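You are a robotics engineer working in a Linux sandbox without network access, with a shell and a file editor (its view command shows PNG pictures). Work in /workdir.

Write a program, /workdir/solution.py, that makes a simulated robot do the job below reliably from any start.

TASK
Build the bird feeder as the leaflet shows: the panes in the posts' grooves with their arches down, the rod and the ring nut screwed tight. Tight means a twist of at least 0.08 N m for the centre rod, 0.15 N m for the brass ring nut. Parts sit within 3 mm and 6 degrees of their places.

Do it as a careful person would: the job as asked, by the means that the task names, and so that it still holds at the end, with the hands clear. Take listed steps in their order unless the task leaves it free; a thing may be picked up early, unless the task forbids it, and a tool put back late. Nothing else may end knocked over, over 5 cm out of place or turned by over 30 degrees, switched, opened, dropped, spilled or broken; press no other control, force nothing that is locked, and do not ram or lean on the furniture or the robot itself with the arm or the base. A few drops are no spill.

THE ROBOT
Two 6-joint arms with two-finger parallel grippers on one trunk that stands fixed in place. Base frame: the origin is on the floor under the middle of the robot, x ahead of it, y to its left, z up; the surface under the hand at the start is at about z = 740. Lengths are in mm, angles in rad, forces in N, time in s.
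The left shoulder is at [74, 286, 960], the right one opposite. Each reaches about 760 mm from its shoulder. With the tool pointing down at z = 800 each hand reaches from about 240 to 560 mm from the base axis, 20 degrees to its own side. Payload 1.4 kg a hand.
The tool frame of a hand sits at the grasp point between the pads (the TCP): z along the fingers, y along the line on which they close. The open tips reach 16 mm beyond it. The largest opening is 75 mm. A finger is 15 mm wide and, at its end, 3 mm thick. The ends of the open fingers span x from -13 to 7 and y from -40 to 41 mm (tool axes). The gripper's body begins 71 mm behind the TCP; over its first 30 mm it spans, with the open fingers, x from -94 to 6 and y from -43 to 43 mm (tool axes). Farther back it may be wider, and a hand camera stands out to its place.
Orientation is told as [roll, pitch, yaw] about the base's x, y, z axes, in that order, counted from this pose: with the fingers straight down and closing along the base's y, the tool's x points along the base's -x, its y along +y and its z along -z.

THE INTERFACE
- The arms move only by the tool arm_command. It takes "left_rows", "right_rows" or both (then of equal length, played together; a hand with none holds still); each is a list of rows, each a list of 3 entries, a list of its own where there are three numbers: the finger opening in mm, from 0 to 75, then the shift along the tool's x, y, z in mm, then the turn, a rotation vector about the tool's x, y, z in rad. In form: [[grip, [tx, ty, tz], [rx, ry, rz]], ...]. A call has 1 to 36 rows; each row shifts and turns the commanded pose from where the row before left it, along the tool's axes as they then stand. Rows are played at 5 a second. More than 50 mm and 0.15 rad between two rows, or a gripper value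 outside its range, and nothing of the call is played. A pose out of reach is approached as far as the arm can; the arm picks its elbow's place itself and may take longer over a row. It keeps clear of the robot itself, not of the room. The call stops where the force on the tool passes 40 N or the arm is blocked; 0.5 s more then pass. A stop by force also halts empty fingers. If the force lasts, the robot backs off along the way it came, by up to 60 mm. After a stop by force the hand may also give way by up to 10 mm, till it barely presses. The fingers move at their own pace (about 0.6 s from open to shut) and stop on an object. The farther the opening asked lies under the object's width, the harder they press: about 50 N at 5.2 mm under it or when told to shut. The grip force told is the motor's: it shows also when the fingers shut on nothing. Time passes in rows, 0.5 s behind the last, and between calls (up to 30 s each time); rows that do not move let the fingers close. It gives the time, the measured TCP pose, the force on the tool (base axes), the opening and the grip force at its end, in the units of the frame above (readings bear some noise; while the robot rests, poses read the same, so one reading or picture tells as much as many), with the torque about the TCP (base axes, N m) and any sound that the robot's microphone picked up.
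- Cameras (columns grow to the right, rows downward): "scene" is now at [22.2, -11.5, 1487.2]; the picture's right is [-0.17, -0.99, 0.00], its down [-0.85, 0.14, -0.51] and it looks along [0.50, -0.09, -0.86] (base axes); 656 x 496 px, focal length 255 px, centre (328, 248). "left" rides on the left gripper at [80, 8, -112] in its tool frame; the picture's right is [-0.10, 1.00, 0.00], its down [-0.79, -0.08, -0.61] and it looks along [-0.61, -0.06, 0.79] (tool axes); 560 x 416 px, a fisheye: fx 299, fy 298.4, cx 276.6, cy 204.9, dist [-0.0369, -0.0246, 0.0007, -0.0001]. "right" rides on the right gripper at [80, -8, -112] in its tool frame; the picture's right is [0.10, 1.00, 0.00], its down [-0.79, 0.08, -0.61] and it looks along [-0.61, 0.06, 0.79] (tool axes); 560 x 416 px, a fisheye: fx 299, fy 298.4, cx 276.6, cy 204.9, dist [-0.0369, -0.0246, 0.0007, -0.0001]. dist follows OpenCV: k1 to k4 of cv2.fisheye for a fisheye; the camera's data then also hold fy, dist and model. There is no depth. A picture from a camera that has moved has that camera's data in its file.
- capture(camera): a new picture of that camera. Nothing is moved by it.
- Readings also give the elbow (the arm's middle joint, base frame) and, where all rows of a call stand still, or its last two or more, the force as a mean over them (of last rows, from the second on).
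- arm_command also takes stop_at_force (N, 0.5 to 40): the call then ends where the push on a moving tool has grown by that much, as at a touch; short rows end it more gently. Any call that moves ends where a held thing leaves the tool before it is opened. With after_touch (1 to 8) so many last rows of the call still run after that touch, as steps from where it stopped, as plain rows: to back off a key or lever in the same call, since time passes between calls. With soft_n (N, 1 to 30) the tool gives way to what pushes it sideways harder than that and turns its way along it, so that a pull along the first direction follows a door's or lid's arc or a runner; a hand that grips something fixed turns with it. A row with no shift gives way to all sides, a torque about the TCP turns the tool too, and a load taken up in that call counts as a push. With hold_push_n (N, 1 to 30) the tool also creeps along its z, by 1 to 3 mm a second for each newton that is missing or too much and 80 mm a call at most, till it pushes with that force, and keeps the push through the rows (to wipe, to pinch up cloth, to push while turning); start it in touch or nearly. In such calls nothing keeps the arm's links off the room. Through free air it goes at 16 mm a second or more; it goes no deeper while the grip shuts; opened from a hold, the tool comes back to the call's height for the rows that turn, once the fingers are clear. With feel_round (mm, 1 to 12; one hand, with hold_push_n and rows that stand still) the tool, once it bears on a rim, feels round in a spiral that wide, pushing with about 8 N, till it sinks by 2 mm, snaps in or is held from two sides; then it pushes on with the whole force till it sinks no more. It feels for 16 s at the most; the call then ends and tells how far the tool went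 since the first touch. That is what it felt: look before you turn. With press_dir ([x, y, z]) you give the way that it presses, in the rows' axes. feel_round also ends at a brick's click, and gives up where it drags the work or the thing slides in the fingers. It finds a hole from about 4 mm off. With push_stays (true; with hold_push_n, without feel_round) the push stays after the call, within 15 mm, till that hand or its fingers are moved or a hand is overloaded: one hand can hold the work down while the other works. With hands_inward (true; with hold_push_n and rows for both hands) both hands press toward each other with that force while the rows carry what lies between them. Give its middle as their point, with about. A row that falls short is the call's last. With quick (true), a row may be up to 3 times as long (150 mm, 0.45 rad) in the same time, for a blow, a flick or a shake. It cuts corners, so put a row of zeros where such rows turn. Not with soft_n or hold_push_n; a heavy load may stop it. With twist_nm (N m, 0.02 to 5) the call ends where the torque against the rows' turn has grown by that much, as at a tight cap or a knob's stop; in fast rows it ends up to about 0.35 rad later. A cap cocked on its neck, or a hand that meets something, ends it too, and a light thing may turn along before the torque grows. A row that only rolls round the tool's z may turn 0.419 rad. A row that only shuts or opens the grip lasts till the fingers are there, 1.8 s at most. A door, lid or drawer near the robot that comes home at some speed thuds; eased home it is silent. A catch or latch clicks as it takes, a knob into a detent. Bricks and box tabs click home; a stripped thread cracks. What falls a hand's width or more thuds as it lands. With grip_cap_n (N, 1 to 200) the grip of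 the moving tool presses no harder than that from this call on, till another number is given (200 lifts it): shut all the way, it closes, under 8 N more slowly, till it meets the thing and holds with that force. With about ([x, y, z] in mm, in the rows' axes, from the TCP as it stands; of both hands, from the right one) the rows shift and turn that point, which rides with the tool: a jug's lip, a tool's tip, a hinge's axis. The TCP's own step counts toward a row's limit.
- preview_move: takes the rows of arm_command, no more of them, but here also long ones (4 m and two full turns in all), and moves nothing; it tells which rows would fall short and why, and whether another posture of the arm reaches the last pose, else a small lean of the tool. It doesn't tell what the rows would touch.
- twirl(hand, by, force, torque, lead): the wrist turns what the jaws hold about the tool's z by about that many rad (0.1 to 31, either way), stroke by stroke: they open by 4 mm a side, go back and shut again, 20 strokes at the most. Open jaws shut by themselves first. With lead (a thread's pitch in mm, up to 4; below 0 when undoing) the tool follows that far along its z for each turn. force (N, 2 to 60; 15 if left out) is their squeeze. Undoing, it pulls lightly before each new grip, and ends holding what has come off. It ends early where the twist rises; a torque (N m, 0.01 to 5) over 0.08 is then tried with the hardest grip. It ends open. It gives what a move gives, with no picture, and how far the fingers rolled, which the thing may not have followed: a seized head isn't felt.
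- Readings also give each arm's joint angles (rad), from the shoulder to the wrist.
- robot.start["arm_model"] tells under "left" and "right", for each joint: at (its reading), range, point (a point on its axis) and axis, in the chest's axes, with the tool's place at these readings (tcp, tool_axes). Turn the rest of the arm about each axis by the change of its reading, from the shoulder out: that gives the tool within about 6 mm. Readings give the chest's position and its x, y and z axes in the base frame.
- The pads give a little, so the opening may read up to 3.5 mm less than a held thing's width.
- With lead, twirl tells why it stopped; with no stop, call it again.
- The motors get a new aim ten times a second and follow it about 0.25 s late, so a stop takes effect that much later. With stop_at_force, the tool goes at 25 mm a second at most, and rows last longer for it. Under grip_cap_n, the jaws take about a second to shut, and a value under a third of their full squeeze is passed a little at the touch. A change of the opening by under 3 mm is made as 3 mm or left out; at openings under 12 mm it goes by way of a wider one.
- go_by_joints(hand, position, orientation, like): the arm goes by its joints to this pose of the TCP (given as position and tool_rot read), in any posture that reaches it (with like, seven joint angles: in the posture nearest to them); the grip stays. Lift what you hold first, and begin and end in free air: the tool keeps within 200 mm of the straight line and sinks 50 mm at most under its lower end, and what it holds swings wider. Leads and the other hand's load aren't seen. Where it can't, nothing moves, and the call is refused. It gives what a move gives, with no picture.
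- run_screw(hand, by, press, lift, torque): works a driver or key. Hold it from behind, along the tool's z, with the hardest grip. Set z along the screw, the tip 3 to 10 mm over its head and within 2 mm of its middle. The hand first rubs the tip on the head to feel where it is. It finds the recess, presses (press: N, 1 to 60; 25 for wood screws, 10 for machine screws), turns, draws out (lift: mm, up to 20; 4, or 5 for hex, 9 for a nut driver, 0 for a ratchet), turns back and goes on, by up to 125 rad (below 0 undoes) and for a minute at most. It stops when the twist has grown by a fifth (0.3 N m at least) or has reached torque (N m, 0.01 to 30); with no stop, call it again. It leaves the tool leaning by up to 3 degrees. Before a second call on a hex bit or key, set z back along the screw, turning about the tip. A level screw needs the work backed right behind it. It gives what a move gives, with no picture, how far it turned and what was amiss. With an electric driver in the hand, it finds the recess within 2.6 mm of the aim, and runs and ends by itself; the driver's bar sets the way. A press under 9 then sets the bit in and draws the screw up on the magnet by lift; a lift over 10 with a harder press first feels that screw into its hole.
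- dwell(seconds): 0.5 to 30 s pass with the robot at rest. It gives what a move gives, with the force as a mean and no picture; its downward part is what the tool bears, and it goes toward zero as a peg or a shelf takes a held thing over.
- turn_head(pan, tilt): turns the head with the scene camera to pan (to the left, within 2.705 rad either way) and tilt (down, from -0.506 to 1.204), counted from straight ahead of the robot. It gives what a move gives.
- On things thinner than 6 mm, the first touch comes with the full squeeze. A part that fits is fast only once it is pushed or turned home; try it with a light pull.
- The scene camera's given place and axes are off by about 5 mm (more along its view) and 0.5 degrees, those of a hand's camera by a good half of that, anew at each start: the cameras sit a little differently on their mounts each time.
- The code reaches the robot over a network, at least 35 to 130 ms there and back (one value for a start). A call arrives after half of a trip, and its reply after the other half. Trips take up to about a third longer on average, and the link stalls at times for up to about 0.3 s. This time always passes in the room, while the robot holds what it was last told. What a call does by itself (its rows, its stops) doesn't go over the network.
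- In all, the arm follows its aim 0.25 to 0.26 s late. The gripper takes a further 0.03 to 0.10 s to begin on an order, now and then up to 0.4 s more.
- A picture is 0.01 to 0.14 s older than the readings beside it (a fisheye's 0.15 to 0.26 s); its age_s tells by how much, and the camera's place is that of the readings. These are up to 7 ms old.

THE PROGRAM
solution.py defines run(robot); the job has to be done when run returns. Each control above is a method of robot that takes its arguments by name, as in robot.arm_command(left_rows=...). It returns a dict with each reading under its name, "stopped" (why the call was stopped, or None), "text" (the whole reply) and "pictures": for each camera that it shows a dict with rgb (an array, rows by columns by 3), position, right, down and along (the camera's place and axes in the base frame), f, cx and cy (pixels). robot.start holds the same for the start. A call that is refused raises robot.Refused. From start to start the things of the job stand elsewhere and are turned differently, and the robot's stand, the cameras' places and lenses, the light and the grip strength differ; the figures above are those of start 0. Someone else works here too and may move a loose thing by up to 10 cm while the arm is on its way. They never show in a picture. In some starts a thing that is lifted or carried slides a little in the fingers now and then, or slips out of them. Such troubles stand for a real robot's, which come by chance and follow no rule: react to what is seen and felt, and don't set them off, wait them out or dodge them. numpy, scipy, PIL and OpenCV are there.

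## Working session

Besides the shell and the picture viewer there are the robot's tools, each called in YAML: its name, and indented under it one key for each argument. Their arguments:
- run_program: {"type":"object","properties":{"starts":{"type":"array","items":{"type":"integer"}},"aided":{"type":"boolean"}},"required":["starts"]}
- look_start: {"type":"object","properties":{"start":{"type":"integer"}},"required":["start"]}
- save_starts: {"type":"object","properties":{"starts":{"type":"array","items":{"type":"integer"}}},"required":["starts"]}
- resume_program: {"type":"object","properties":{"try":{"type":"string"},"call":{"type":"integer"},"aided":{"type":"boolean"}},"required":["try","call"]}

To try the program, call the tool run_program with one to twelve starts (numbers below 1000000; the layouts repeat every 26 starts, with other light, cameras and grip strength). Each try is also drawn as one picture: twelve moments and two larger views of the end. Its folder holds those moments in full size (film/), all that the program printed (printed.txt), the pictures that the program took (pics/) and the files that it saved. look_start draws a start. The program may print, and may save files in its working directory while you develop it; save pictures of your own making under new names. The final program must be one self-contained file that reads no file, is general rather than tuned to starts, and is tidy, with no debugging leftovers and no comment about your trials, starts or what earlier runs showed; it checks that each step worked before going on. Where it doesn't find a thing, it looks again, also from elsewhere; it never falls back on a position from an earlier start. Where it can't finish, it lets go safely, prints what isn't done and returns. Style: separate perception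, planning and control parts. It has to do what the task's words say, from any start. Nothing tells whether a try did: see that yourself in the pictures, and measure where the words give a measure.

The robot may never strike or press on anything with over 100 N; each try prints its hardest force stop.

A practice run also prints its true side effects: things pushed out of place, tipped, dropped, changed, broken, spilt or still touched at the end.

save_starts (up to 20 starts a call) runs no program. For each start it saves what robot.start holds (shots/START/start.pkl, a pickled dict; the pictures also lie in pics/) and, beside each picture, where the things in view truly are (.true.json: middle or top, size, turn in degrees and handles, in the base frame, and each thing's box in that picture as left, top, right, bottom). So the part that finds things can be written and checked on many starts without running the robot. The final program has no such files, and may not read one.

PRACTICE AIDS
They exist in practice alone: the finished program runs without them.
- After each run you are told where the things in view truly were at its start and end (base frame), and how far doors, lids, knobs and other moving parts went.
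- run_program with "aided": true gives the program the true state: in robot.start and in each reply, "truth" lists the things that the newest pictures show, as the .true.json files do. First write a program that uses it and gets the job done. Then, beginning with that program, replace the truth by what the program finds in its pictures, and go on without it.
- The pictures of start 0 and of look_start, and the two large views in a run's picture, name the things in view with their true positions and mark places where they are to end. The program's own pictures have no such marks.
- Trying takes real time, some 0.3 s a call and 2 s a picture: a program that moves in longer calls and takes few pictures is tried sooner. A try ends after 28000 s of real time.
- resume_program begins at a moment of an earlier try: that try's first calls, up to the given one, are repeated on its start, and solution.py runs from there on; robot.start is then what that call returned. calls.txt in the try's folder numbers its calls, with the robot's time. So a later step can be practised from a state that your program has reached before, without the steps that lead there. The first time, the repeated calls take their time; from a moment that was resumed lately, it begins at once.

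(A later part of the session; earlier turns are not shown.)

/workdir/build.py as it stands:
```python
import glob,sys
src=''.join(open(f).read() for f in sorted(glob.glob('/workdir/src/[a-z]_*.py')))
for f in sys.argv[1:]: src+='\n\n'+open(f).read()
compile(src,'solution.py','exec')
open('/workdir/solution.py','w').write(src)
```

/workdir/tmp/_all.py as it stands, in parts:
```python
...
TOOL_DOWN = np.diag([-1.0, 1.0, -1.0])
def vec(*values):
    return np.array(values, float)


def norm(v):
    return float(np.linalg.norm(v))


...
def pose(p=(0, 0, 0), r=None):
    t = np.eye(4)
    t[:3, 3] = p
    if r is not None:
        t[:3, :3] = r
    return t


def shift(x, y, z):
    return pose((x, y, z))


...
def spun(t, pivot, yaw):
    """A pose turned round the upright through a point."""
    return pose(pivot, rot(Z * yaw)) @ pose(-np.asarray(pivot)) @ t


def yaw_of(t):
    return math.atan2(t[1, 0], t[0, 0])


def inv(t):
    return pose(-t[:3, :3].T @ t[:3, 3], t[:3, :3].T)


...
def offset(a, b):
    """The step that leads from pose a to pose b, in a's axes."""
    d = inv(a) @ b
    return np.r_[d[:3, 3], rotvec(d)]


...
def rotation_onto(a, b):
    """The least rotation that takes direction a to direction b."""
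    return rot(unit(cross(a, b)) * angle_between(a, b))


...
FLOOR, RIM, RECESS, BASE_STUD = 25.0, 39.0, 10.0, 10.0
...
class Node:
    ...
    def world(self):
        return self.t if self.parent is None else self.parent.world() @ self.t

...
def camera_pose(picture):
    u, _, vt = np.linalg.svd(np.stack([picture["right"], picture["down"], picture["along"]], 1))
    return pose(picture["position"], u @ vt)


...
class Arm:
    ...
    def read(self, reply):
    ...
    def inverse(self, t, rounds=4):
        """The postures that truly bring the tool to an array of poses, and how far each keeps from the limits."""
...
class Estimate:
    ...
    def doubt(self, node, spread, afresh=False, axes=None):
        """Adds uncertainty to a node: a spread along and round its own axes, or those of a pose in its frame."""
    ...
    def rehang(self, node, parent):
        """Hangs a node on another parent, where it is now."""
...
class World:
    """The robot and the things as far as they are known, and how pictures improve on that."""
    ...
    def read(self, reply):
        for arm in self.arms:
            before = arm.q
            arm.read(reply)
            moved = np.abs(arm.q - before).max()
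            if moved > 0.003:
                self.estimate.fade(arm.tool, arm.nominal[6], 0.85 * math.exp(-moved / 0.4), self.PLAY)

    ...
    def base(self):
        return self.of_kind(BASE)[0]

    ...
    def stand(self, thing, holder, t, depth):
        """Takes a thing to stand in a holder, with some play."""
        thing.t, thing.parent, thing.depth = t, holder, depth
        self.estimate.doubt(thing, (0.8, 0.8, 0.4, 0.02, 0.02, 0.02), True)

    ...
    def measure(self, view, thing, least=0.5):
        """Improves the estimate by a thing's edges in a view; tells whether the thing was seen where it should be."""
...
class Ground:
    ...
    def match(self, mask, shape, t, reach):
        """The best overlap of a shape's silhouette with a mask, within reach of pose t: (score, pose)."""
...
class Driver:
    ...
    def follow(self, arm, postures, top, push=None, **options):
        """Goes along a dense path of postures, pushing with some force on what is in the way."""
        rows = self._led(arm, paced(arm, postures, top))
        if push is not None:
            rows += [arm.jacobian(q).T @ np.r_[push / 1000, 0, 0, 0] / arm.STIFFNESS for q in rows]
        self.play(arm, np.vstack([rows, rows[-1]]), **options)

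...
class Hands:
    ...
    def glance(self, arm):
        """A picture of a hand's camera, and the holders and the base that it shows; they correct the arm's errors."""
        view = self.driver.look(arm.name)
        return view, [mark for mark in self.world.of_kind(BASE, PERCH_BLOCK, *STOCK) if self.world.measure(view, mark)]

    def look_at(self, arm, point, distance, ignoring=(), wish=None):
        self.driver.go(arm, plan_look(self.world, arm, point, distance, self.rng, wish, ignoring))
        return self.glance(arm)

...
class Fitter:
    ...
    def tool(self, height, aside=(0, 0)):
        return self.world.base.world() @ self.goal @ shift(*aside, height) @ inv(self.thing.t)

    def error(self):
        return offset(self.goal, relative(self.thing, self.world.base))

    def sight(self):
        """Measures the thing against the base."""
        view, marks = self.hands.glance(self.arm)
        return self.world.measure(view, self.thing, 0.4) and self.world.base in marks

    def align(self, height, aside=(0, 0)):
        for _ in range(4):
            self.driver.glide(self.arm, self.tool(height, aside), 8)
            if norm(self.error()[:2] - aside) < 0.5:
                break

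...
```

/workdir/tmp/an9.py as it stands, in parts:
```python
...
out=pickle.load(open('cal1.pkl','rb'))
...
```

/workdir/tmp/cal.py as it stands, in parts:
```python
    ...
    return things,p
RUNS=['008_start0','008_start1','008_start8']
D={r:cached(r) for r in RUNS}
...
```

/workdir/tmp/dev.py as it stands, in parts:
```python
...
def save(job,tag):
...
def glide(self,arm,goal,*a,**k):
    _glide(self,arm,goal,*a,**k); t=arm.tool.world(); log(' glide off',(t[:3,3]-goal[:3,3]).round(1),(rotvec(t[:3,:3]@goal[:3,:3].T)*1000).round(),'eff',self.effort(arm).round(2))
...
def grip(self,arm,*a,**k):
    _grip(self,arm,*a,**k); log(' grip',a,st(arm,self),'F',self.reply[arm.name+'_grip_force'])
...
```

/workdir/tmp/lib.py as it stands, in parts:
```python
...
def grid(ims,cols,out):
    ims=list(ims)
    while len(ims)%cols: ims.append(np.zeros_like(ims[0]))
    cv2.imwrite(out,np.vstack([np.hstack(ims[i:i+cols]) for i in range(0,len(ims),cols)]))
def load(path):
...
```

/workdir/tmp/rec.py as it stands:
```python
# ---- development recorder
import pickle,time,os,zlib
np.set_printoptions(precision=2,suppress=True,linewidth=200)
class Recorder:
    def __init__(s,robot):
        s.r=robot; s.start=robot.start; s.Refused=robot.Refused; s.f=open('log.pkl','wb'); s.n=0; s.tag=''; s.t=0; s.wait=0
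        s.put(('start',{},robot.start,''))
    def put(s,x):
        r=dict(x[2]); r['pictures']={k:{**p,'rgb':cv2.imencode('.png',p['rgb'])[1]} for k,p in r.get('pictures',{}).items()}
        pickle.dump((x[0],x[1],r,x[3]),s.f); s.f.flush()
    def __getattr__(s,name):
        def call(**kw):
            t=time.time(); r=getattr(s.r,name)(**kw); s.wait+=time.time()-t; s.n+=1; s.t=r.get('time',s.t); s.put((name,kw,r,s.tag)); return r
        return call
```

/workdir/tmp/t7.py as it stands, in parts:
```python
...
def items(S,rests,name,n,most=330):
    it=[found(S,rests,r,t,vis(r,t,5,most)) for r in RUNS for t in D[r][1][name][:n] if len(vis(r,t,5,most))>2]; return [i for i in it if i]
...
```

```bash
cd /workdir/runs && cut -c1-150 009_start1/dev.txt | grep -v File | tail -42 | head -28; cut -c1-150 009_start8/dev.txt | grep -n -A8 drag | head -12; tail -2 009_start8/calls.txt | cut -c1-300; cd ../tmp; python3 -c "
from lib import *
L=load('009_start8'); print(L[-1][2]['text'][:500])"
```

```text
  46   97.4     fit base n364 sh0.94 su5 d[ 1.7  1.6 -1. ][-3.  2. 10.]
  46   97.4     fit perch block n184 sh0.97 su1 d[ 0.4  0.  -0.1][-0. -0. -0.]
  46   97.4     fit base n364 sh0.94 su2 d[-2.8 -1.6 -0.1][-1.  1. -4.]
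  46   97.4     fit base n364 sh0.94 su2 d[-2.8 -1.6 -0.1][-1.  1. -4.]
  46   97.4   drag left[113.   2.  44.]z[ 0. -0. -1.] <4>
  46   97.4    close_on left[113.   2.  44.]z[ 0. -0. -1.] base
  48  102.8      fit base n341 sh0.90 su22 d[ 2.   1.4 -0.8][ 1. -5.  6.]
  49  104.1      glide off [-0.   0.4  0.2] [-1. -2.  3.] eff [ 3.2  -1.27 -0.76  0.36  0.76  0.11]
  50  105.5      glide off [-1.8 -0.  -0.3] [ 5.  4. -1.] eff [ 0.82 -0.31 -0.9   0.06  0.15  0.01]
  51  106.5      grip (0, 200.0) left tcp[454.4 113.8 784.4] gap14.0 eff[ 1.53 -0.74 -0.99  0.16  0.4   0.04] F 55.7
  53  108.9    let_go left 14.00
  54  109.8      grip (np.float64(22.0),) left tcp[444.3 105.  786. ] gap22.0 eff[-2.06  0.61  0.09 -0.23 -0.47 -0.06] F 0.0
  55  111.2      glide off [-0.4  0.3 -0.1] [4. 6. 0.] eff [-5.12  2.93  0.18 -0.79 -1.27 -0.23]
  55  111.2   find base left
  57  113.2     fit base n408 sh0.97 su3 d[0.4 1.8 0.4][ 2. -3. -2.]
  57  113.2     fit perch block n129 sh0.96 su1 d[-0.3  0.3 -0. ][-0. -0. -0.]
  57  113.2     fit base n408 sh0.98 su3 d[-0.1 -0.3  0.1][ 1. -1. 25.]
  57  113.2     fit base n408 sh0.98 su3 d[-0.1 -0.3  0.1][ 1. -1. 25.]
  57  113.2   drag left[113.   2.  44.]z[ 0. -0. -1.] <3>
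  57  113.2    close_on left[113.   2.  44.]z[ 0. -0. -1.] base
  59  115.9      fit base n348 sh0.83 su63 d[ 3.6 -0.7 -2. ][-5. -7.  4.]
  59  115.9      fit perch block n42 sh0.85 su36 d[3.4 0.6 1. ][-0. -4.  2.]
  59  115.9      fit base n348 sh0.87 su44 d[ 1.1 -0.9 -2.5][-7. -4.  1.]
  59  115.9     TROUBLE the base wasn't seen in front of the fingers
  59  115.9  Traceback (most recent call last):
    try: script(job,resumed)
         ~~~~~~^^^^^^^^^^^^^
    job.place_base(); save(job,'base')
37:  33   82.7   drag left[-57.  83.  44.]z[ 0.  0. -1.] <16>
38-  33   82.7    close_on left[-57.  83.  44.]z[ 0.  0. -1.] base
39-  35   86.8      fit base n292 sh0.87 su2 d[ 0.3 -0.2 -0. ][-2.  1.  1.]
40-  35   86.8      fit perch block n155 sh0.96 su1 d[-0.2 -0.1 -0.1][0. 1. 0.]
41-  36   88.2      glide off [-1.   0.5 -0.3] [ 1.  6. -4.] eff [-1.03 -0.02 -1.01 -0.05 -0.25  0.05]
42-  37   89.6      glide off [-0.4 -0.7  0.3] [-1.  3. -4.] eff [-2.63  1.61 -1.24 -0.43 -0.64  0.12]
43-  38   90.7      grip (0, 200.0) left tcp[366.6  14.  784.1] gap14.1 eff[-2.41  1.99 -1.3  -0.56 -0.57  0.1 ] F 57.6
44-  40   95.9    let_go left 14.00
45-  41   96.9      grip (np.float64(22.0),) left tcp[285.8  75.9 781.7] gap22.0 eff[-1.05  0.26  1.06 -0.11 -0.25  0.01] F 0.0
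--
53:  44  100.3   drag right[-113.   31.   44.]z[ 0.  0. -1.] <4>
54-  45  104.9    close_on right[-113.   31.   44.]z[ 0.  0. -1.] base
50 113.9 s arm_command
51 115.3 s arm_command
time: 115.3
left_position: [211.4, 533.3, 1044.7]
left_tool_rot: [0.002, -0.237, 0.993]
left_force: [0.3, 0.3, -0.6]
left_moment: [0.01, 0.01, -0.02]
left_finger_gap: 22.0
left_grip_force: 0.1
left_joint angles: [-0.993, 0.002, 0.0, 1.552, 1.351, 1.573, 0.0]
left_elbow: [71.3, 316.9, 1224.0]
right_position: [217.8, 33.5, 787.0]
right_tool_rot: [-0.031, -0.018, 1.681]
right_force: [4.2, 1.2, 0.6]
right_moment: [0.02, 0.39, 0.11]
right_finger_gap: 14.1
right_grip_force: 57.1
right_joint angles: [1
```

```bash
cd /workdir/runs && cut -c1-140 009_start0/dev.txt | grep -E "drag|let_go|find base|grip \(0" | sed -n '7,40p'; cd ../tmp; python3 -c "
from lib import *
L=load('009_start8'); t=L[-1][2]['text']; print(t[t.index('chest axes'):][:900]); print(np.array([r[1]+r[2] for r in L[-1][1]['right_rows']]))"; grep -E "fit base|find" ../runs/009_start1/dev.txt | cut -c1-100
```

```text
  59  124.1   drag left[ 2. 83. 44.]z[-0.  0. -1.] <24>
  64  132.7      grip (0, 200.0) left tcp[436.8  72.9 785.2] gap13.9 eff[ 2.93 -1.8  -1.25  0.51  0.65  0.15] F 49.9
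  66  139.8    let_go left 14.00
  68  142.3   find base left
  70  144.3   drag right[-2. 83. 44.]z[ 0.  0. -1.] <4>
  76  159.4      grip (0, 200.0) right tcp[257.7  32.1 783.2] gap13.9 eff[-1.12 -3.76 -0.72  0.92 -0.29  0.07] F 50.1
  78  161.9    let_go right 14.00
  80  164.4   find base right
  82  167.2   drag right[-2. 83. 44.]z[ 0.  0. -1.] <3>
  87  174.4      grip (0, 200.0) right tcp[254.3  32.2 783. ] gap13.9 eff[-1.33 -3.6  -0.69  0.89 -0.38  0.06] F 50.2
  89  176.9    let_go right 14.00
  91  179.4   find base right
  93  181.5   drag right[-2. 83. 44.]z[ 0.  0. -1.] <3>
  98  188.0      grip (0, 200.0) right tcp[251.   34.1 783.2] gap13.9 eff[-0.55 -0.32 -0.65  0.07 -0.11  0.02] F 50.5
 100  190.5    let_go right 14.00
 102  193.0   find base right
 104  195.0   drag left[-53.  83.  44.]z[-0.  0. -1.] <3>
 110  209.8      grip (0, 200.0) left tcp[250.  -16.2 782.3] gap13.9 eff[ 0.95 -3.97 -0.26  0.98  0.32  0.07] F 49.9
 112  212.1    let_go left 14.00
 114  214.5   find base left
 116  216.6   drag right[-2. 83. 44.]z[ 0.  0. -1.] <3>
 122  231.5      grip (0, 200.0) right tcp[245.   32.6 782.7] gap13.9 eff[ 0.14 -0.31 -0.48  0.04  0.02 -0.  ] F 50.0
 124  233.8    let_go right 14.00
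 126  236.5   find base right
 128  238.6   drag left[-53.  83.  44.]z[-0.  0. -1.] <3>
 134  253.5      grip (0, 200.0) left tcp[244.6 -15.6 783.8] gap13.9 eff[ 1.31 -4.35 -0.97  1.02  0.39  0.05] F 49.4
 136  255.9    let_go left 14.00
 138  258.4   find base left
 140  260.6   drag left[-53.  83.  44.]z[-0.  0. -1.] <2>
 145  267.3      grip (0, 200.0) left tcp[244.4 -18.1 783.5] gap13.9 eff[ 0.74 -2.52 -0.79  0.63  0.23  0.06] F 50.1
 147  269.6    let_go left 14.00
 149  272.4   find base left
 157  290.9      grip (0, 200.0) right tcp[ 417.7 -462.9  893.1] gap12.6 eff[-0.2   0.14 -1.65 -0.15 -0.07  0.01] F 49.9
chest axes: [[1.0, 0.0, -0.0001], [0.0, 1.0, 0.0], [0.0001, 0.0, 1.0]]
head pan, tilt: [-0.002, 1.052]
[[-3.002  6.427 -2.359  0.009 -0.007 -0.003]
 [-2.76   7.03  -0.089 -0.    -0.     0.   ]
 [-2.74   7.029 -0.087 -0.    -0.     0.   ]
 [-2.611  6.755 -0.082 -0.    -0.     0.   ]
 [ 0.     0.     0.     0.     0.     0.   ]]
   4    8.9   fit base n438 sh0.95 su1 d[ 0.5  5.3 -3. ][-1.  2.  9.]
   6   15.6   fit base n398 sh0.93 su3 d[-1.4 -5.9 -2.9][ 4. -6. 12.]
   8   19.1   fit base n345 sh0.89 su6 d[-1.5 -9.   2.7][-21. -19.  -2.]
  10   24.6   fit base n158 sh0.70 su12 d[-0.2  0.8  2.7][-2. -9.  0.]
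  12   28.1   fit base n344 sh0.92 su6 d[-1.2 -1.   0.5][2. 2. 0.]
  15   40.8   fit base n366 sh0.96 su3 d[6.3 0.7 5.1][ 15. -22.  21.]
  17   45.4   fit base n286 sh0.77 su4 d[ 1.5 -1.2  0.3][ 1. -0. -3.]
  19   50.6   fit base n354 sh0.92 su7 d[-0.1  1.8  4.1][11. -3. -4.]
  21   54.7   fit base n288 sh0.75 su3 d[-0.9 -0.   0.1][-4.  1. -1.]
  21   54.7   find perch right
  23   58.2     fit base n49 sh0.87 su4 d[ 0.7 -0.5 -0.9][-0.  1. -1.]
  37   84.4      fit base n313 sh0.92 su6 d[ 0.7 -0.8 -0.7][ 0. -1.  1.]
  44   95.4   find base left
  46   97.4     fit base n364 sh0.94 su5 d[ 1.7  1.6 -1. ][-3.  2. 10.]
  46   97.4     fit base n364 sh0.94 su2 d[-2.8 -1.6 -0.1][-1.  1. -4.]
  46   97.4     fit base n364 sh0.94 su2 d[-2.8 -1.6 -0.1][-1.  1. -4.]
  48  102.8      fit base n341 sh0.90 su22 d[ 2.   1.4 -0.8][ 1. -5.  6.]
  55  111.2   find base left
  57  113.2     fit base n408 sh0.97 su3 d[0.4 1.8 0.4][ 2. -3. -2.]
  57  113.2     fit base n408 sh0.98 su3 d[-0.1 -0.3  0.1][ 1. -1. 25.]
  57  113.2     fit base n408 sh0.98 su3 d[-0.1 -0.3  0.1][ 1. -1. 25.]
  59  115.9      fit base n348 sh0.83 su63 d[ 3.6 -0.7 -2. ][-5. -7.  4.]
  59  115.9      fit base n348 sh0.87 su44 d[ 1.1 -0.9 -2.5][-7. -4.  1.]
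```

```bash
cd /workdir/runs && cat > ../tmp/dv.py <<'E'
import sys,cv2,numpy as np,glob
run=sys.argv[1]; ims=[]
for n in sys.argv[2:]:
    im=cv2.imread(f'/workdir/runs/{run}/dv/{int(n):04d}.jpg')
    im=np.ascontiguousarray(im[::-1,::-1]) if im.shape[1]==840 else cv2.resize(im,(840,624))
    cv2.putText(im,n,(5,20),0,.7,(255,255,255),2); ims.append(im)
while len(ims)%2 and len(ims)>1: ims.append(ims[0]*0)
cv2.imwrite('/workdir/tmp/o.png',np.vstack([np.hstack(ims[i:i+2]) for i in range(0,len(ims),2)]))
E
python3 ../tmp/dv.py 009_start0 154 161
```

```text
(no output)
```

View /workdir/tmp/o.png

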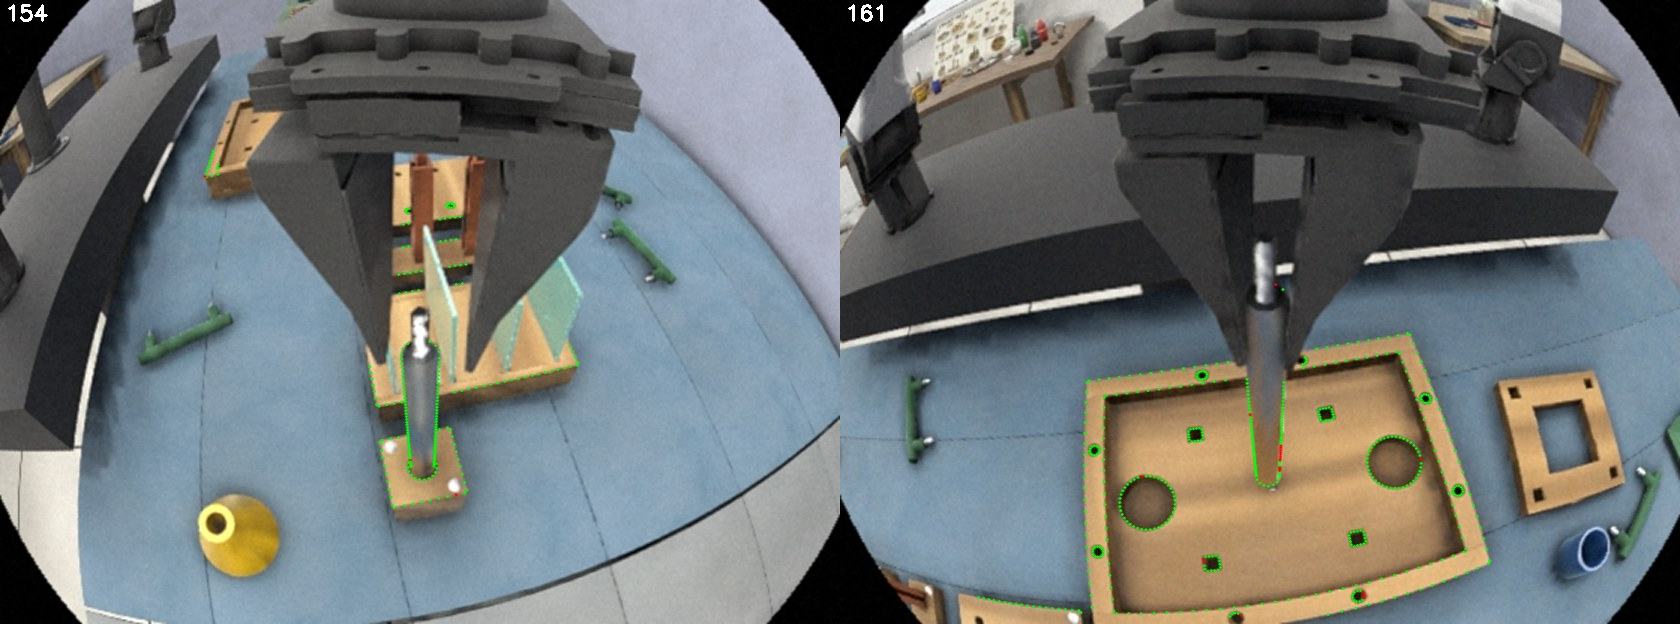

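```bash
cd /workdir/tmp; python3 - <<'E'
from lib import *
L=load('009_start8'); t=L[-1][2]['text']; print([l for l in t.split('\n') if 'reach' in l or 'meet' in l])
L=load('009_start1')
for i in (45,47,56,58):
    r=L[i][2]; print(i,L[i][0],np.array(r['left_joint angles']), r['left_force'], L[i+1][2]['pictures']['left'].get('age_s'))
print(np.array([r[1]+r[2] for r in L[58][1]['left_rows']])[-4:])
print(L[58][2]['left_position'], L[59][2]['pictures']['left']['position'], L[59][2]['text'][:300])
E
python3 dv.py 009_start1 57 59
```

```text
["right hand out of reach, approached as far as the arm can: row 4 (row 4: the arm would meet the robot's body; short by 4.0 mm and 0.0 rad)"]
45 arm_command [0.696 0.236 0.    1.691 1.157 1.66  1.126] [-0.3, -1.0, -0.8] 0.207
47 arm_command [ 0.557  0.815  0.     1.302  0.974  1.581 -0.976] [-1.2, -0.1, -0.8] 0.232
56 arm_command [ 0.752  0.497  0.     1.347  1.381  1.653 -0.712] [1.5, -0.1, -0.5] 0.231
58 arm_command [ 0.583  0.801  0.     1.332  0.956  1.585 -0.993] [3.4, -2.9, -0.5] 0.225
[[-0.193 19.603 25.897 -0.011 -0.027  0.021]
 [ 1.567 12.236 17.268 -0.008 -0.017  0.014]
 [ 1.215  5.542  8.19  -0.004 -0.008  0.007]
 [ 0.     0.     0.     0.     0.     0.   ]]
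[446.9, 91.9, 823.4] [448.8 173.8 933.4] taken
```

View /workdir/tmp/o.png

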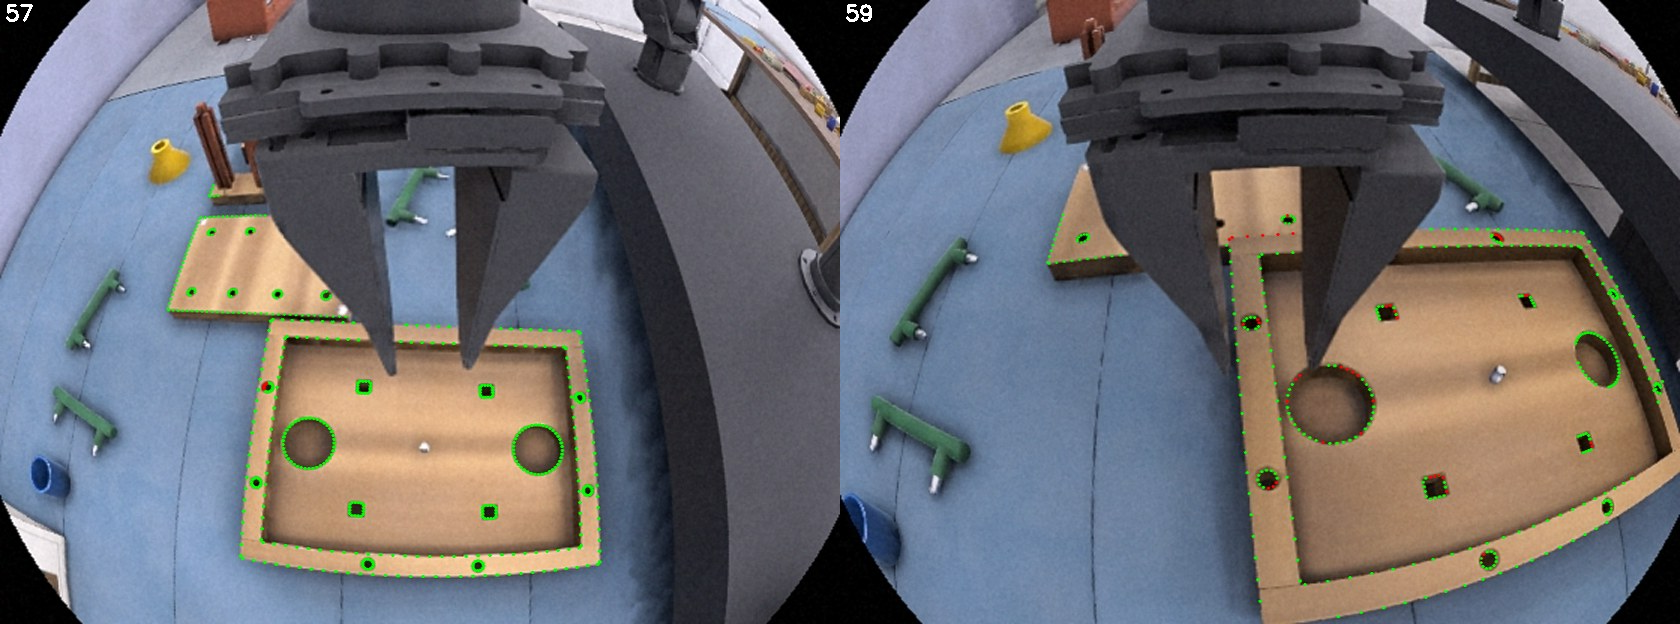

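```bash
cd /workdir/tmp; python3 - <<'E'
from lib import *
for run in ('009_start1','009_start0'):
    L=load(run); W=World(L[0][2]); mount={a.name:inv(a.reading)@camera_pose(L[0][2]['pictures'][a.name]) for a in W.arms}; out=[]
    for i,(n,kw,r,tag) in enumerate(L[1:],1):
        if 'left_position' in r: W.read(r); last=kw
        if n=='capture' and kw['camera']!='scene':
            a=W.left if kw['camera']=='left' else W.right
            d=offset(a.reading@mount[a.name],camera_pose(r['pictures'][a.name])); out.append(f'{i}:{norm(d[:3]):.1f}')
    print(' '.join(out))
E
head -5 ../runs/009_start1/calls.txt; sed -n 55,62p ../runs/009_start1/calls.txt; cat an9.py
```

```text
6:0.9 8:0.8 10:1.1 12:1.2 15:1.2 17:1.4 19:0.8 21:0.9 23:0.7 25:0.5 30:0.5 37:0.6 46:0.5 48:1.0 57:1.2 59:0.9
6:0.2 8:0.9 10:0.3 12:0.5 15:0.4 17:0.3 19:0.9 21:0.6 24:0.4 29:0.5 35:0.2 37:0.7 42:0.4 48:0.3 50:0.4 55:0.9 61:0.7 70:0.5 73:1.3 82:1.0 84:0.7 93:0.9 95:0.6 104:0.7 107:0.3 116:0.5 119:0.7 128:1.0 131:0.4 140:0.9 142:0.5 151:1.2 154:0.8 159:1.2 161:0.4
1 4.0 s arm_command
2 7.8 s arm_command
3 8.9 s turn_head
4 9.0 s capture
5 15.6 s arm_command
55 111.2 s arm_command
56 113.2 s arm_command
57 113.3 s capture
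58 115.9 s arm_command
59 116.0 s capture
from lib import *
from exlib import Kin
from scipy.optimize import least_squares
out=pickle.load(open('cal1.pkl','rb'))
def taus(K,q):
    p,R,J,P=K.fk(q)
    masses=[((P[1]+P[2])/2,1.2,1),((P[2]+P[3])/2,1.0,2),(P[4],.4,3),(P[5],.4,4),(p+R@[-40,0,-90],.7,5)]
    return np.array([sum(m*9.81*np.cross(c-P[i],[0,0,-1])@J[3:,i]/1000 for c,m,l in masses if l>=i) for i in range(6)])
# params: 0-5 off, 6-11 sag, 12-17 dir, 18-23 play, 24-29 gain, 30-35 mount, 36-71 link
def fk(K,o,x):
    q=o['q'][K.k]-K.at+x[:6]+x[6:12]*o['tau']+x[12:18]*o['dir']+x[18:24]*np.tanh(o['tau']/.1)+x[24:30]*(o['q'][K.k]-[0,.5,1.3,1,1.57,0])
    T=np.eye(4);cols=np.zeros((6,72));fr=[]
    for i in range(6):
        A=T@pose(K.pt[i])@step(x[36+6*i:42+6*i]); fr.append(A); T=A@turn(K.ax[i]*q[i])@pose(-K.pt[i])
    T=T@pose(K.tcp,K.R); c=np.array([80,0,-112.]); M=T@pose(c)@step(x[30:36]); T=M@pose(-c); p=T[:3,3]
    def six(A): return np.vstack([np.c_[A[:3,:3],cross(A[:3,:3].T,p-A[:3,3]).T],np.c_[np.zeros((3,3)),A[:3,:3]]])
    for i,A in enumerate(fr):
        cols[:,36+6*i:42+6*i]=six(A); j=cols[:,39+6*i:42+6*i]@K.ax[i]
        cols[:,i]=j; cols[:,6+i]=j*o['tau'][i]; cols[:,12+i]=j*o['dir'][i]; cols[:,18+i]=j*np.tanh(o['tau'][i]/.1); cols[:,24+i]=j*(o['q'][K.k]-[0,.5,1.3,1,1.57,0])[i]
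    cols[:,30:36]=six(M)
    return T,cols
sets=[]
for st,D in out.items():
    for h in ('left','right'):
        K=Kin(D['start'],h); O=[o for o in D['obs'] if o['hand']==h]; mv=[m for m in D['moves'] if m['hand']==h]
        for o in O:
            i=[k for k,m in enumerate(mv) if np.allclose(m['cmd'],o['cmd'])][0]; o['dir']=np.sign(mv[i]['cmd']-mv[i-1]['cmd']); o['tau']=taus(K,o['q'][K.k])
        sets.append((K,O))
def run(show=False,dz=9,sag=.003,dr=.001,play=.001,gain=.005,lt=1.,lr=.003,bt=2.,br=.01,wp=.35,wr=.0015):
    sd=np.r_[[.035]*6,[sag]*6,[dr]*6,[play]*6,[gain]*6,[2]*3,[.004]*3,[bt]*3,[br]*3,np.tile([lt]*3+[lr]*3,5)]+1e-7
    W=np.array([1/wp]*3+[1/wr]*3); ev=0;res=[]
    for K,O in sets:
        x=np.zeros(72)
        for it in range(4):
            A=[];b=[]
            for o in O:
                T,c=fk(K,o,x); A.append(c); b.append(np.r_[o['true'][:3,3]+[0,0,dz]-T[:3,3],rotvec(o['true'][:3,:3]@T[:3,:3].T)])
            A=np.array(A);b=np.array(b);Aw=(A*W[:,None]).reshape(-1,72); H=Aw.T@Aw+np.diag(sd**-2)
            x+=np.linalg.solve(H,Aw.T@(b*W).ravel()-x/sd**2)
        res.append(b); ev+=((b*W)**2).sum()+((x/sd)**2).sum()+np.linalg.slogdet(H*np.outer(sd,sd))[1]-2*len(O)*np.log(W).sum()
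        if show: print('off',x[:6]*1e3,'sag',x[6:12]*1e3,'dir',x[12:18]*1e3,'\n  play',x[18:24]*1e3,'mount',x[30:33],x[33:36]*1e3,'base',x[36:39],x[39:42]*1e3)
    r=np.vstack(res); return round(ev),r[:,:3].std(0).round(2),np.degrees(r[:,3:].std(0)).round(3)
if __name__=='__main__':
  np.set_printoptions(precision=1)
  print(run(True)); np.set_printoptions(precision=3)
  for k,vs in dict(dz=(3,5,7,11),sag=(0,.001,.01),dr=(0,.002),play=(0,.003),gain=(0,.015),lt=(0,.5,2),lr=(0,.008),bt=(.7,4),br=(.003,.02),wp=(.25,.5),wr=(.001,.002)).items():
    for v in vs: print(k,v,run(**{k:v}))
```

```bash
cd /workdir/tmp; python3 - <<'E'
from lib import *
def rep(r,n): 
    a=r[n+'_tool_rot']; return pose(r[n+'_position'],Rotation.from_euler('xyz',a).as_matrix()@TOOL_DOWN)
for run in ('009_start1','009_start0'):
    L=load(run); W=World(L[0][2]); S=L[0][2]; mount={a.name:inv(rep(S,a.name))@camera_pose(S['pictures'][a.name]) for a in W.arms}; out=[]; fk=[]
    for i,(n,kw,r,tag) in enumerate(L[1:],1):
        if 'left_position' in r:
            W.read(r); last=r
            for a in W.arms: fk.append(offset(a.reading,rep(r,a.name)))
        if n=='capture' and kw['camera']!='scene':
            c=kw['camera']; d=offset(rep(last,c)@mount[c],camera_pose(r['pictures'][c])); out.append(f'{i}:{norm(d[:3]):.1f}/{norm(d[3:])*1000:.0f}')
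    print(' '.join(out)); fk=np.array(fk); print(fk.mean(0),fk.std(0))
print({k:v for k,v in L[6][2]['pictures']['left'].items() if k!='rgb'})
E
```

```text
6:0.6/2 8:1.1/2 10:0.7/3 12:0.8/4 15:0.6/3 17:1.3/3 19:0.5/3 21:0.6/4 23:0.9/3 25:0.6/2 30:0.8/3 37:0.2/1 46:0.5/1 48:0.8/2 57:1.0/3 59:0.9/4
[ 0.149 -0.092 -0.078  0.     0.     0.   ] [0.253 0.311 0.218 0.001 0.001 0.001]
6:0.5/2 8:0.3/5 10:1.5/6 12:1.1/6 15:0.7/3 17:0.4/2 19:0.6/4 21:1.1/5 24:0.9/5 29:1.2/6 35:1.3/6 37:0.5/2 42:0.8/1 48:0.4/3 50:1.1/7 55:1.3/5 61:1.0/5 70:1.3/6 73:1.5/4 82:1.0/4 84:0.7/4 93:0.8/4 95:0.7/5 104:0.8/5 107:0.8/5 116:1.3/5 119:0.6/5 128:0.9/4 131:0.9/4 140:1.3/6 142:0.9/5 151:1.5/5 154:0.8/3 159:1.3/3 161:0.8/4
[ 0.057 -0.079 -0.12  -0.    -0.     0.   ] [0.279 0.301 0.221 0.001 0.001 0.001]
{'position': array([388.6, 154.8, 987.1]), 'right': array([ 0.104,  0.937, -0.333]), 'down': array([0.713, 0.163, 0.682]), 'along': array([ 0.693, -0.308, -0.651]), 'f': 299.0, 'cx': 276.6, 'cy': 204.9, 'fy': 298.4, 'dist': array([-0.037, -0.025,  0.001, -0.   ]), 'model': 'fisheye', 'age_s': 0.239}
```

```bash
cd /workdir/tmp; python3 - <<'E'
from lib import *
np.set_printoptions(precision=2)
def rep(r,n): 
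    a=r[n+'_tool_rot']; return pose(r[n+'_position'],Rotation.from_euler('xyz',a).as_matrix()@TOOL_DOWN)
sc=vec(1,1,1,1000,1000,1000)
for run in ('009_start0','008_start1'):
    L=load(run); W=World(L[0][2]); S=L[0][2]
    for a in W.arms:
        c=a.name; a.read(S); m=inv(a.reading)@camera_pose(S['pictures'][c]); A=[];B=[];C=[]
        for i,(n,kw,r,tag) in enumerate(L[1:],1):
            if 'left_position' in r:
                if n=='arm_command' and c+'_rows' not in kw and c+'_rows' in L[i-1][1]: C.append(np.abs(np.array(r[c+'_position'])-last[c+'_position']).max())
                a.read(r); last=r
            if n=='capture' and kw['camera']==c:
                P=camera_pose(r['pictures'][c])@inv(m); A.append(offset(a.reading,P)*sc); B.append(offset(rep(last,c),P)*sc)
        A=np.array(A);B=np.array(B); print(run,c,'fk',A.mean(0),A.std(0),'\n   rep',B.mean(0),B.std(0),'later creep',np.array(C))
E
```

```text
009_start0 left fk [ 0.16  0.3   0.06 -4.16 -0.69 -0.1 ] [0.38 0.31 0.29 1.8  1.61 1.08] 
   rep [ 0.11  0.29  0.11 -3.82 -1.17 -0.2 ] [0.27 0.24 0.22 1.68 1.29 1.12] later creep [0.1 0.1 0.1 0.2 0.1]
009_start0 right fk [-0.04  0.15  0.54 -3.24  3.5  -1.31] [0.33 0.51 0.33 1.67 2.02 1.21] 
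   rep [-0.26  0.11  0.71 -3.22  3.7  -2.02] [0.27 0.33 0.21 1.04 2.04 1.09] later creep [0.4 0.1 0.1]
008_start1 left fk [-0.08  0.05 -0.51  1.32 -0.36  0.03] [0.47 0.56 0.51 1.33 1.77 1.29] 
   rep [-0.16  0.04 -0.4   1.23 -0.11  0.34] [0.27 0.37 0.38 1.4  1.59 1.13] later creep [0.1 0.3]
008_start1 right fk [-0.53  0.06 -0.13  2.16  0.29 -0.35] [0.38 0.39 0.38 1.8  1.19 1.22] 
   rep [-0.71 -0.03  0.04  1.92  0.08 -0.23] [0.2  0.18 0.2  1.5  1.09 0.98] later creep []
```

```bash
cd /workdir && echo "009_start0 162" > tmp/resume.txt && cat > tmp/x2.py <<'E'
def script(job,resumed):
    f=job.f; arm=f.arm; D=job.driver; W=job.world
    def rep(tag):
        r=D.reply; extra=[l for l in r['text'].split('\n') if not re.match(r'(left_|right_|chest|head|time)',l)]
        print(tag,'err',f.error()[:3].round(1),(f.error()[3:5]*1000).round(),'yaw',round(yaw_of(arm.tool.world()),2),'lag',((D.aims[arm]-arm.q)*1000).round(),'F',r['right_force'],'M',r['right_moment'][2],'gap',arm.gap,extra)
    f.align(12.5); rep('above')
    D.glide(arm,f.tool(8),4); rep('8')
    D.glide(arm,f.tool(4),4); rep('4')
    f.sight(); rep('seen')
    def turn_by(a,push,**k):
        t=arm.tool.world(); c=W.base.world()[:3,3]
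        D.follow(arm,arm.inverse([spun(t,c,x) for x in np.linspace(0,a,20)])[0],45,push,**k)
    print(arm.q)
    room=1.9-abs(arm.q[5])
    for k in range(5):
        a=-1.4
        turn_by(a,-4*Z); rep('turned')
        D.glide(arm,arm.tool.world()); D.grip(arm,24); f.arm.held=None
        turn_by(-a,None); 
        v,_=job.hands.glance(arm)
        old=f.thing.t,f.thing.parent; W.stand(f.thing,W.base,shift(0,0,FLOOR+8),10); W.estimate.doubt(f.thing,(1,1,3,.02,.02,0)); ok=W.measure(v,f.thing); print('  rod',ok,f.thing.t[:3,3].round(2),f.thing.t[:2,2].round(3))
        D.grip(arm,0,25); W.estimate.rehang(f.thing,arm.tool); arm.held=f.thing
    save(job,'x')
E
python3 build.py tmp/rec.py tmp/dev.py tmp/x2.py
```

```text
(no output)
```

resume_program:
  try: "009_start0"
  call: 162

```text
start 0: the program ran to its end; ended at 362 s after 37 calls; force stops 0; side effects: feeder rod is still touched; picture: runs/010_start0/film.png
truly, at the start (base frame, mm): feeder base middle [517.0, 55.0, 759.0], turned -100.0 degrees; seed cone middle [285.0, -484.0, 759.0], turned 143.0 degrees; grooved post middle [416.0, -266.0, 806.0], turned 90.0 degrees; feeder pane middle [414.0, -364.0, 793.0], turned -90.0 degrees; green perch middle [686.0, -289.0, 745.0], turned 102.0 degrees; grooved post middle [462.0, -266.0, 806.0], turned 90.0 degrees; feeder pane middle [454.0, -364.0, 793.0], turned -90.0 degrees; green perch middle [231.0, -294.0, 745.0], turned 18.0 degrees; grooved post middle [508.0, -266.0, 806.0], turned 90.0 degrees; feeder pane middle [494.0, -364.0, 793.0], turned -90.0 degrees; green perch middle [690.0, -180.0, 745.0], turned 140.0 degrees; grooved post middle [554.0, -266.0, 806.0], turned 90.0 degrees; feeder pane middle [534.0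, -364.0, 793.0], turned -90.0 degrees; green perch middle [294.0, -57.0, 745.0], turned -169.0 degrees; top frame middle [324.0, 230.0, 746.0], turned 100.0 degrees; blue water cup middle [692.0, 36.0, 757.0], turned -84.0 degrees
truly, at the end (base frame, mm): feeder base middle [325.0, 31.0, 759.0], turned -90.0 degrees; seed cone middle [285.0, -484.0, 759.0], turned 143.0 degrees; grooved post middle [416.0, -266.0, 806.0], turned 90.0 degrees; feeder pane middle [414.0, -364.0, 793.0], turned -90.0 degrees; green perch middle [686.0, -289.0, 745.0], turned 102.0 degrees; grooved post middle [462.0, -266.0, 806.0], turned 90.0 degrees; feeder pane middle [454.0, -364.0, 793.0], turned -90.0 degrees; green perch middle [231.0, -294.0, 745.0], turned 18.0 degrees; grooved post middle [508.0, -266.0, 806.0], turned 90.0 degrees; feeder pane middle [494.0, -364.0, 793.0], turned -90.0 degrees; green perch middle [690.0, -180.0, 745.0], turned 140.0 degrees; grooved post middle [554.0, -266.0, 806.0], turned 90.0 degrees; feeder pane middle [534.0, -364.0, 793.0], turned -90.0 degrees; green perch middle [441.0, 332.0, 745.0], turned 120.0 degrees; top frame middle [345.0, 273.0, 746.0], turned 81.0 degrees; blue water cup middle [692.0, 36.0, 757.0], turned -84.0 degrees
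above err [-0.8 -0.6 12.2] [2. 0.] yaw -0.27 lag [ 1. -6.  2.  2. -0.  3.] F [0.7, 0.4, 0.4] M 0.01 gap 12.6 ["right joints allow a turn about the tool's z of: [4.014, -0.175]"]
8 err [0.8 0.3 8.1] [ 0. -2.] yaw -0.27 lag [ 2.  2.  2. -1.  3.  0.] F [0.0, 1.1, -0.2] M 0.0 gap 12.6 ["right joints allow a turn about the tool's z of: [4.014, -0.175]"]
4 err [0.3 0.7 5.5] [ 3. -3.] yaw -0.27 lag [ 1.  8.  5. -7.  6.  0.] F [-0.4, -1.0, 0.8] M 0.0 gap 12.6 ["right joints allow a turn about the tool's z of: [4.014, -0.175]"]
seen err [0.1 2.1 4.8] [ 2. -0.] yaw -0.27 lag [ 1.  8.  5. -7.  6.  0.] F [-0.4, -1.0, 0.8] M 0.0 gap 12.6 ["right joints allow a turn about the tool's z of: [4.014, -0.175]"]
[ 1.    0.52  1.38  1.2   1.54 -1.85]
turned err [ 2.4 -1.5  4.4] [-4. -5.] yaw -1.66 lag [ -4.  21.  13. -10. -10.   8.] F [0.6, 0.5, 3.7] M 0.03 gap 12.6 ["right joints allow a turn about the tool's z of: [2.618, -1.571]"]
  rod True [-0.2   2.69 31.45] [ 0.   -0.01]
turned err [ 4.6 -1.4  6.2] [ 13. -16.] yaw -1.65 lag [-3. 24.  9. -5. -8. 10.] F [-0.4, 0.6, 2.9] M 0.01 gap 12.9 ["right joints allow a turn about the tool's z of: [2.618, -1.571]"]
  rod True [-0.21  1.17 31.41] [ 0. -0.]
turned err [ 1.4 -1.2  5.9] [ 3. -7.] yaw -1.65 lag [-1. 28.  3. -2. -8. 11.] F [-1.1, -1.0, 2.0] M 0.03 gap 12.9 ["right joints allow a turn about the tool's z of: [2.618, -1.571]"]
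  rod True [-0.2   3.01 31.75] [ 0.   -0.02]
turned err [ 3.8 -0.5  5.6] [ 18. -14.] yaw -1.65 lag [ -2.  15.  21. -15.  -8.   7.] F [-1.7, -1.7, 2.0] M 0.04 gap 13.3 ["right joints allow a turn about the tool's z of: [2.618, -1.571]"]
  rod True [-0.29  3.25 29.3 ] [ 0.   -0.03]
turned err [3.5 0.6 3.4] [ 27. -16.] yaw -1.64 lag [  1.  19.  15. -12.  -3.   9.] F [-1.7, -2.0, 0.9] M 0.05 gap 13.3 ["right joints allow a turn about the tool's z of: [2.618, -1.571]"]
  rod True [-0.05  2.18 28.63] [-0.   -0.01]
calls 199 sim 362 wait 61 cpu 2
```

```bash
cd /workdir/tmp; grep "fit rod " ../runs/010_start0/dev.txt; python3 - <<'E'
from lib import *
L=load('010_start0'); ims=[]
for i,(n,kw,r,tag) in enumerate(L):
    if n=='capture': ims.append(cv2.resize(np.ascontiguousarray(r['pictures']['right']['rgb'][::-1,::-1,::-1])[130:380,220:350],None,fx=2.4,fy=2.4,interpolation=cv2.INTER_CUBIC))
grid(ims,6,'o.png')
E
```

```text
 169  308.6    fit rod n86 sh0.88 su5 d[-0.2  0.5 -0.9][-2.  3. -0.]
 174  317.8   fit rod n119 sh0.86 su5 d[-0.2  2.8 -1.6][15.  2.  0.]
 180  328.2   fit rod n119 sh0.84 su1 d[-0.2  1.2 -1.6][4. 2. 0.]
 186  338.9   fit rod n119 sh0.90 su6 d[-0.2  3.1 -1.3][22.  2.  0.]
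 192  349.7   fit rod n119 sh0.87 su9 d[-0.3  3.3 -3.7][26.  2.  0.]
 198  360.4   fit rod n119 sh0.87 su5 d[-0.1  2.2 -4.4][ 5. -0.  0.]
```

View /workdir/tmp/o.png

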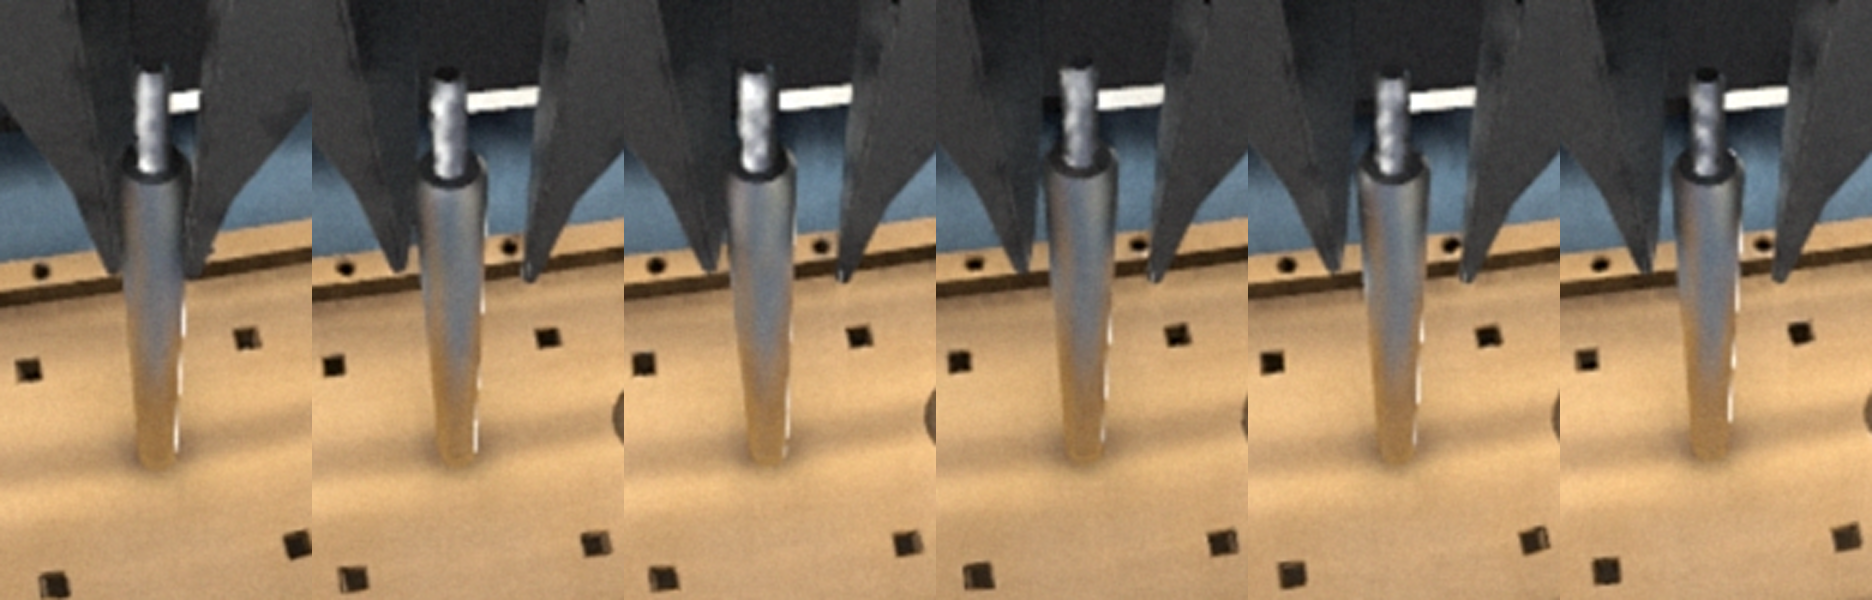

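```bash
cd /workdir && echo "010_start0 199" > tmp/resume.txt && cat > tmp/x2.py <<'E'
def script(job,resumed):
    f=job.f; arm=f.arm; D=job.driver; W=job.world; H=job.hands; rod=f.thing; R=D.robot
    def rep(tag,r):
        extra=[l for l in r['text'].split('\n') if not re.match(r'(left_|right_|chest|head|time|right joints)',l)]
        print(tag,r['time'],r['right_position'],r['right_tool_rot'],'F',r['right_force'],'M',r['right_moment'][2],'gap',r['right_finger_gap'],extra)
    D.grip(arm,24); arm.held=None; W.stand(rod,W.base,shift(0,0,FLOOR+4),10)
    t=arm.tool.world(); c=W.base.world()[:3,3]
    D.follow(arm,arm.inverse([spun(t,c,x) for x in np.linspace(0,-1.5,20)])[0],45)
    g=arm.tool.world(); G=pose(c+(FLOOR+150)*Z,rotation_onto(g[:3,2],-Z)@g[:3,:3])@shift(2,0,0)
    D.glide(arm,G,settle=True)
    for h,d in ((190,130),(35,150)):
        H.look_at(W.left,c+h*Z,d,[rod,W.base],lambda q,s: -2*s[:,2])
    for k in range(4):
        r=R.twirl(hand='right',by=6.28 if k<2 else 25,force=15,torque=0.12,lead=1.0); W.read(r); rep('twirl',r); D.aims[arm]=arm.q.copy()
        H.glance(W.left); H.glance(arm)
    save(job,'x')
E
python3 build.py tmp/rec.py tmp/dev.py tmp/x2.py
```

```text
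(no output)
```

resume_program:
  try: "010_start0"
  call: 199

```text
start 0: the program ran to its end; ended at 370 s after 3 calls; force stops 0; side effects: none; picture: runs/011_start0/film.png
truly, at the start (base frame, mm): feeder base middle [517.0, 55.0, 759.0], turned -100.0 degrees; seed cone middle [285.0, -484.0, 759.0], turned 143.0 degrees; grooved post middle [416.0, -266.0, 806.0], turned 90.0 degrees; feeder pane middle [414.0, -364.0, 793.0], turned -90.0 degrees; green perch middle [686.0, -289.0, 745.0], turned 102.0 degrees; grooved post middle [462.0, -266.0, 806.0], turned 90.0 degrees; feeder pane middle [454.0, -364.0, 793.0], turned -90.0 degrees; green perch middle [231.0, -294.0, 745.0], turned 18.0 degrees; grooved post middle [508.0, -266.0, 806.0], turned 90.0 degrees; feeder pane middle [494.0, -364.0, 793.0], turned -90.0 degrees; green perch middle [690.0, -180.0, 745.0], turned 140.0 degrees; grooved post middle [554.0, -266.0, 806.0], turned 90.0 degrees; feeder pane middle [534.0, -364.0, 793.0], turned -90.0 degrees; green perch middle [294.0, -57.0, 745.0], turned -169.0 degrees; top frame middle [324.0, 230.0, 746.0], turned 100.0 degrees; blue water cup middle [692.0, 36.0, 757.0], turned -84.0 degrees
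truly, at the end (base frame, mm): feeder base middle [325.0, 31.0, 759.0], turned -90.0 degrees; seed cone middle [285.0, -484.0, 759.0], turned 143.0 degrees; feeder pane middle [414.0, -364.0, 793.0], turned -90.0 degrees; green perch middle [686.0, -289.0, 745.0], turned 102.0 degrees; feeder pane middle [454.0, -364.0, 793.0], turned -90.0 degrees; feeder pane middle [494.0, -364.0, 793.0], turned -90.0 degrees; green perch middle [690.0, -180.0, 745.0], turned 140.0 degrees; grooved post middle [554.0, -266.0, 806.0], turned 90.0 degrees; feeder pane middle [534.0, -364.0, 793.0], turned -90.0 degrees; green perch middle [441.0, 332.0, 745.0], turned 120.0 degrees; top frame middle [345.0, 273.0, 746.0], turned 81.0 degrees; blue water cup middle [692.0, 36.0, 757.0], turned -84.0 degrees; blue water cup middle [447.0, 243.0, 757.0], turned -74.0 degrees; feeder roof middle [458.0, 513.0, 770.0], turned 10.0 degrees; copper washer middle [579.0, 262.0, 745.0], turned 49.0 degrees; centre rod middle [325.0, 31.0, 863.0], turned -38.0 degrees
ase],lambda q,s: -2*s[:,2])
    ~~~~~~~~~^^^^^^^^^^^^^^^^^^^^^^^^^^^^^^^^^^^^^^^^^^^^^^^^^^^
  File "solution.py", line 2024, in look_at
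    self.driver.go(arm, plan_look(self.world, arm, point, distance, self.rng, wish, ignoring))
                        ~~~~~~~~~^^^^^^^^^^^^^^^^^^^^^^^^^^^^^^^^^^^^^^^^^^^^^^^^^^^^^^^^^^^^
  File "solution.py", line 1614, in plan_look
    raise Trouble("no place to look from for the %s arm" % arm.name)
<run_path>.Trouble: no place to look from for the left arm

calls 202 sim 370 wait 7 cpu 1
```

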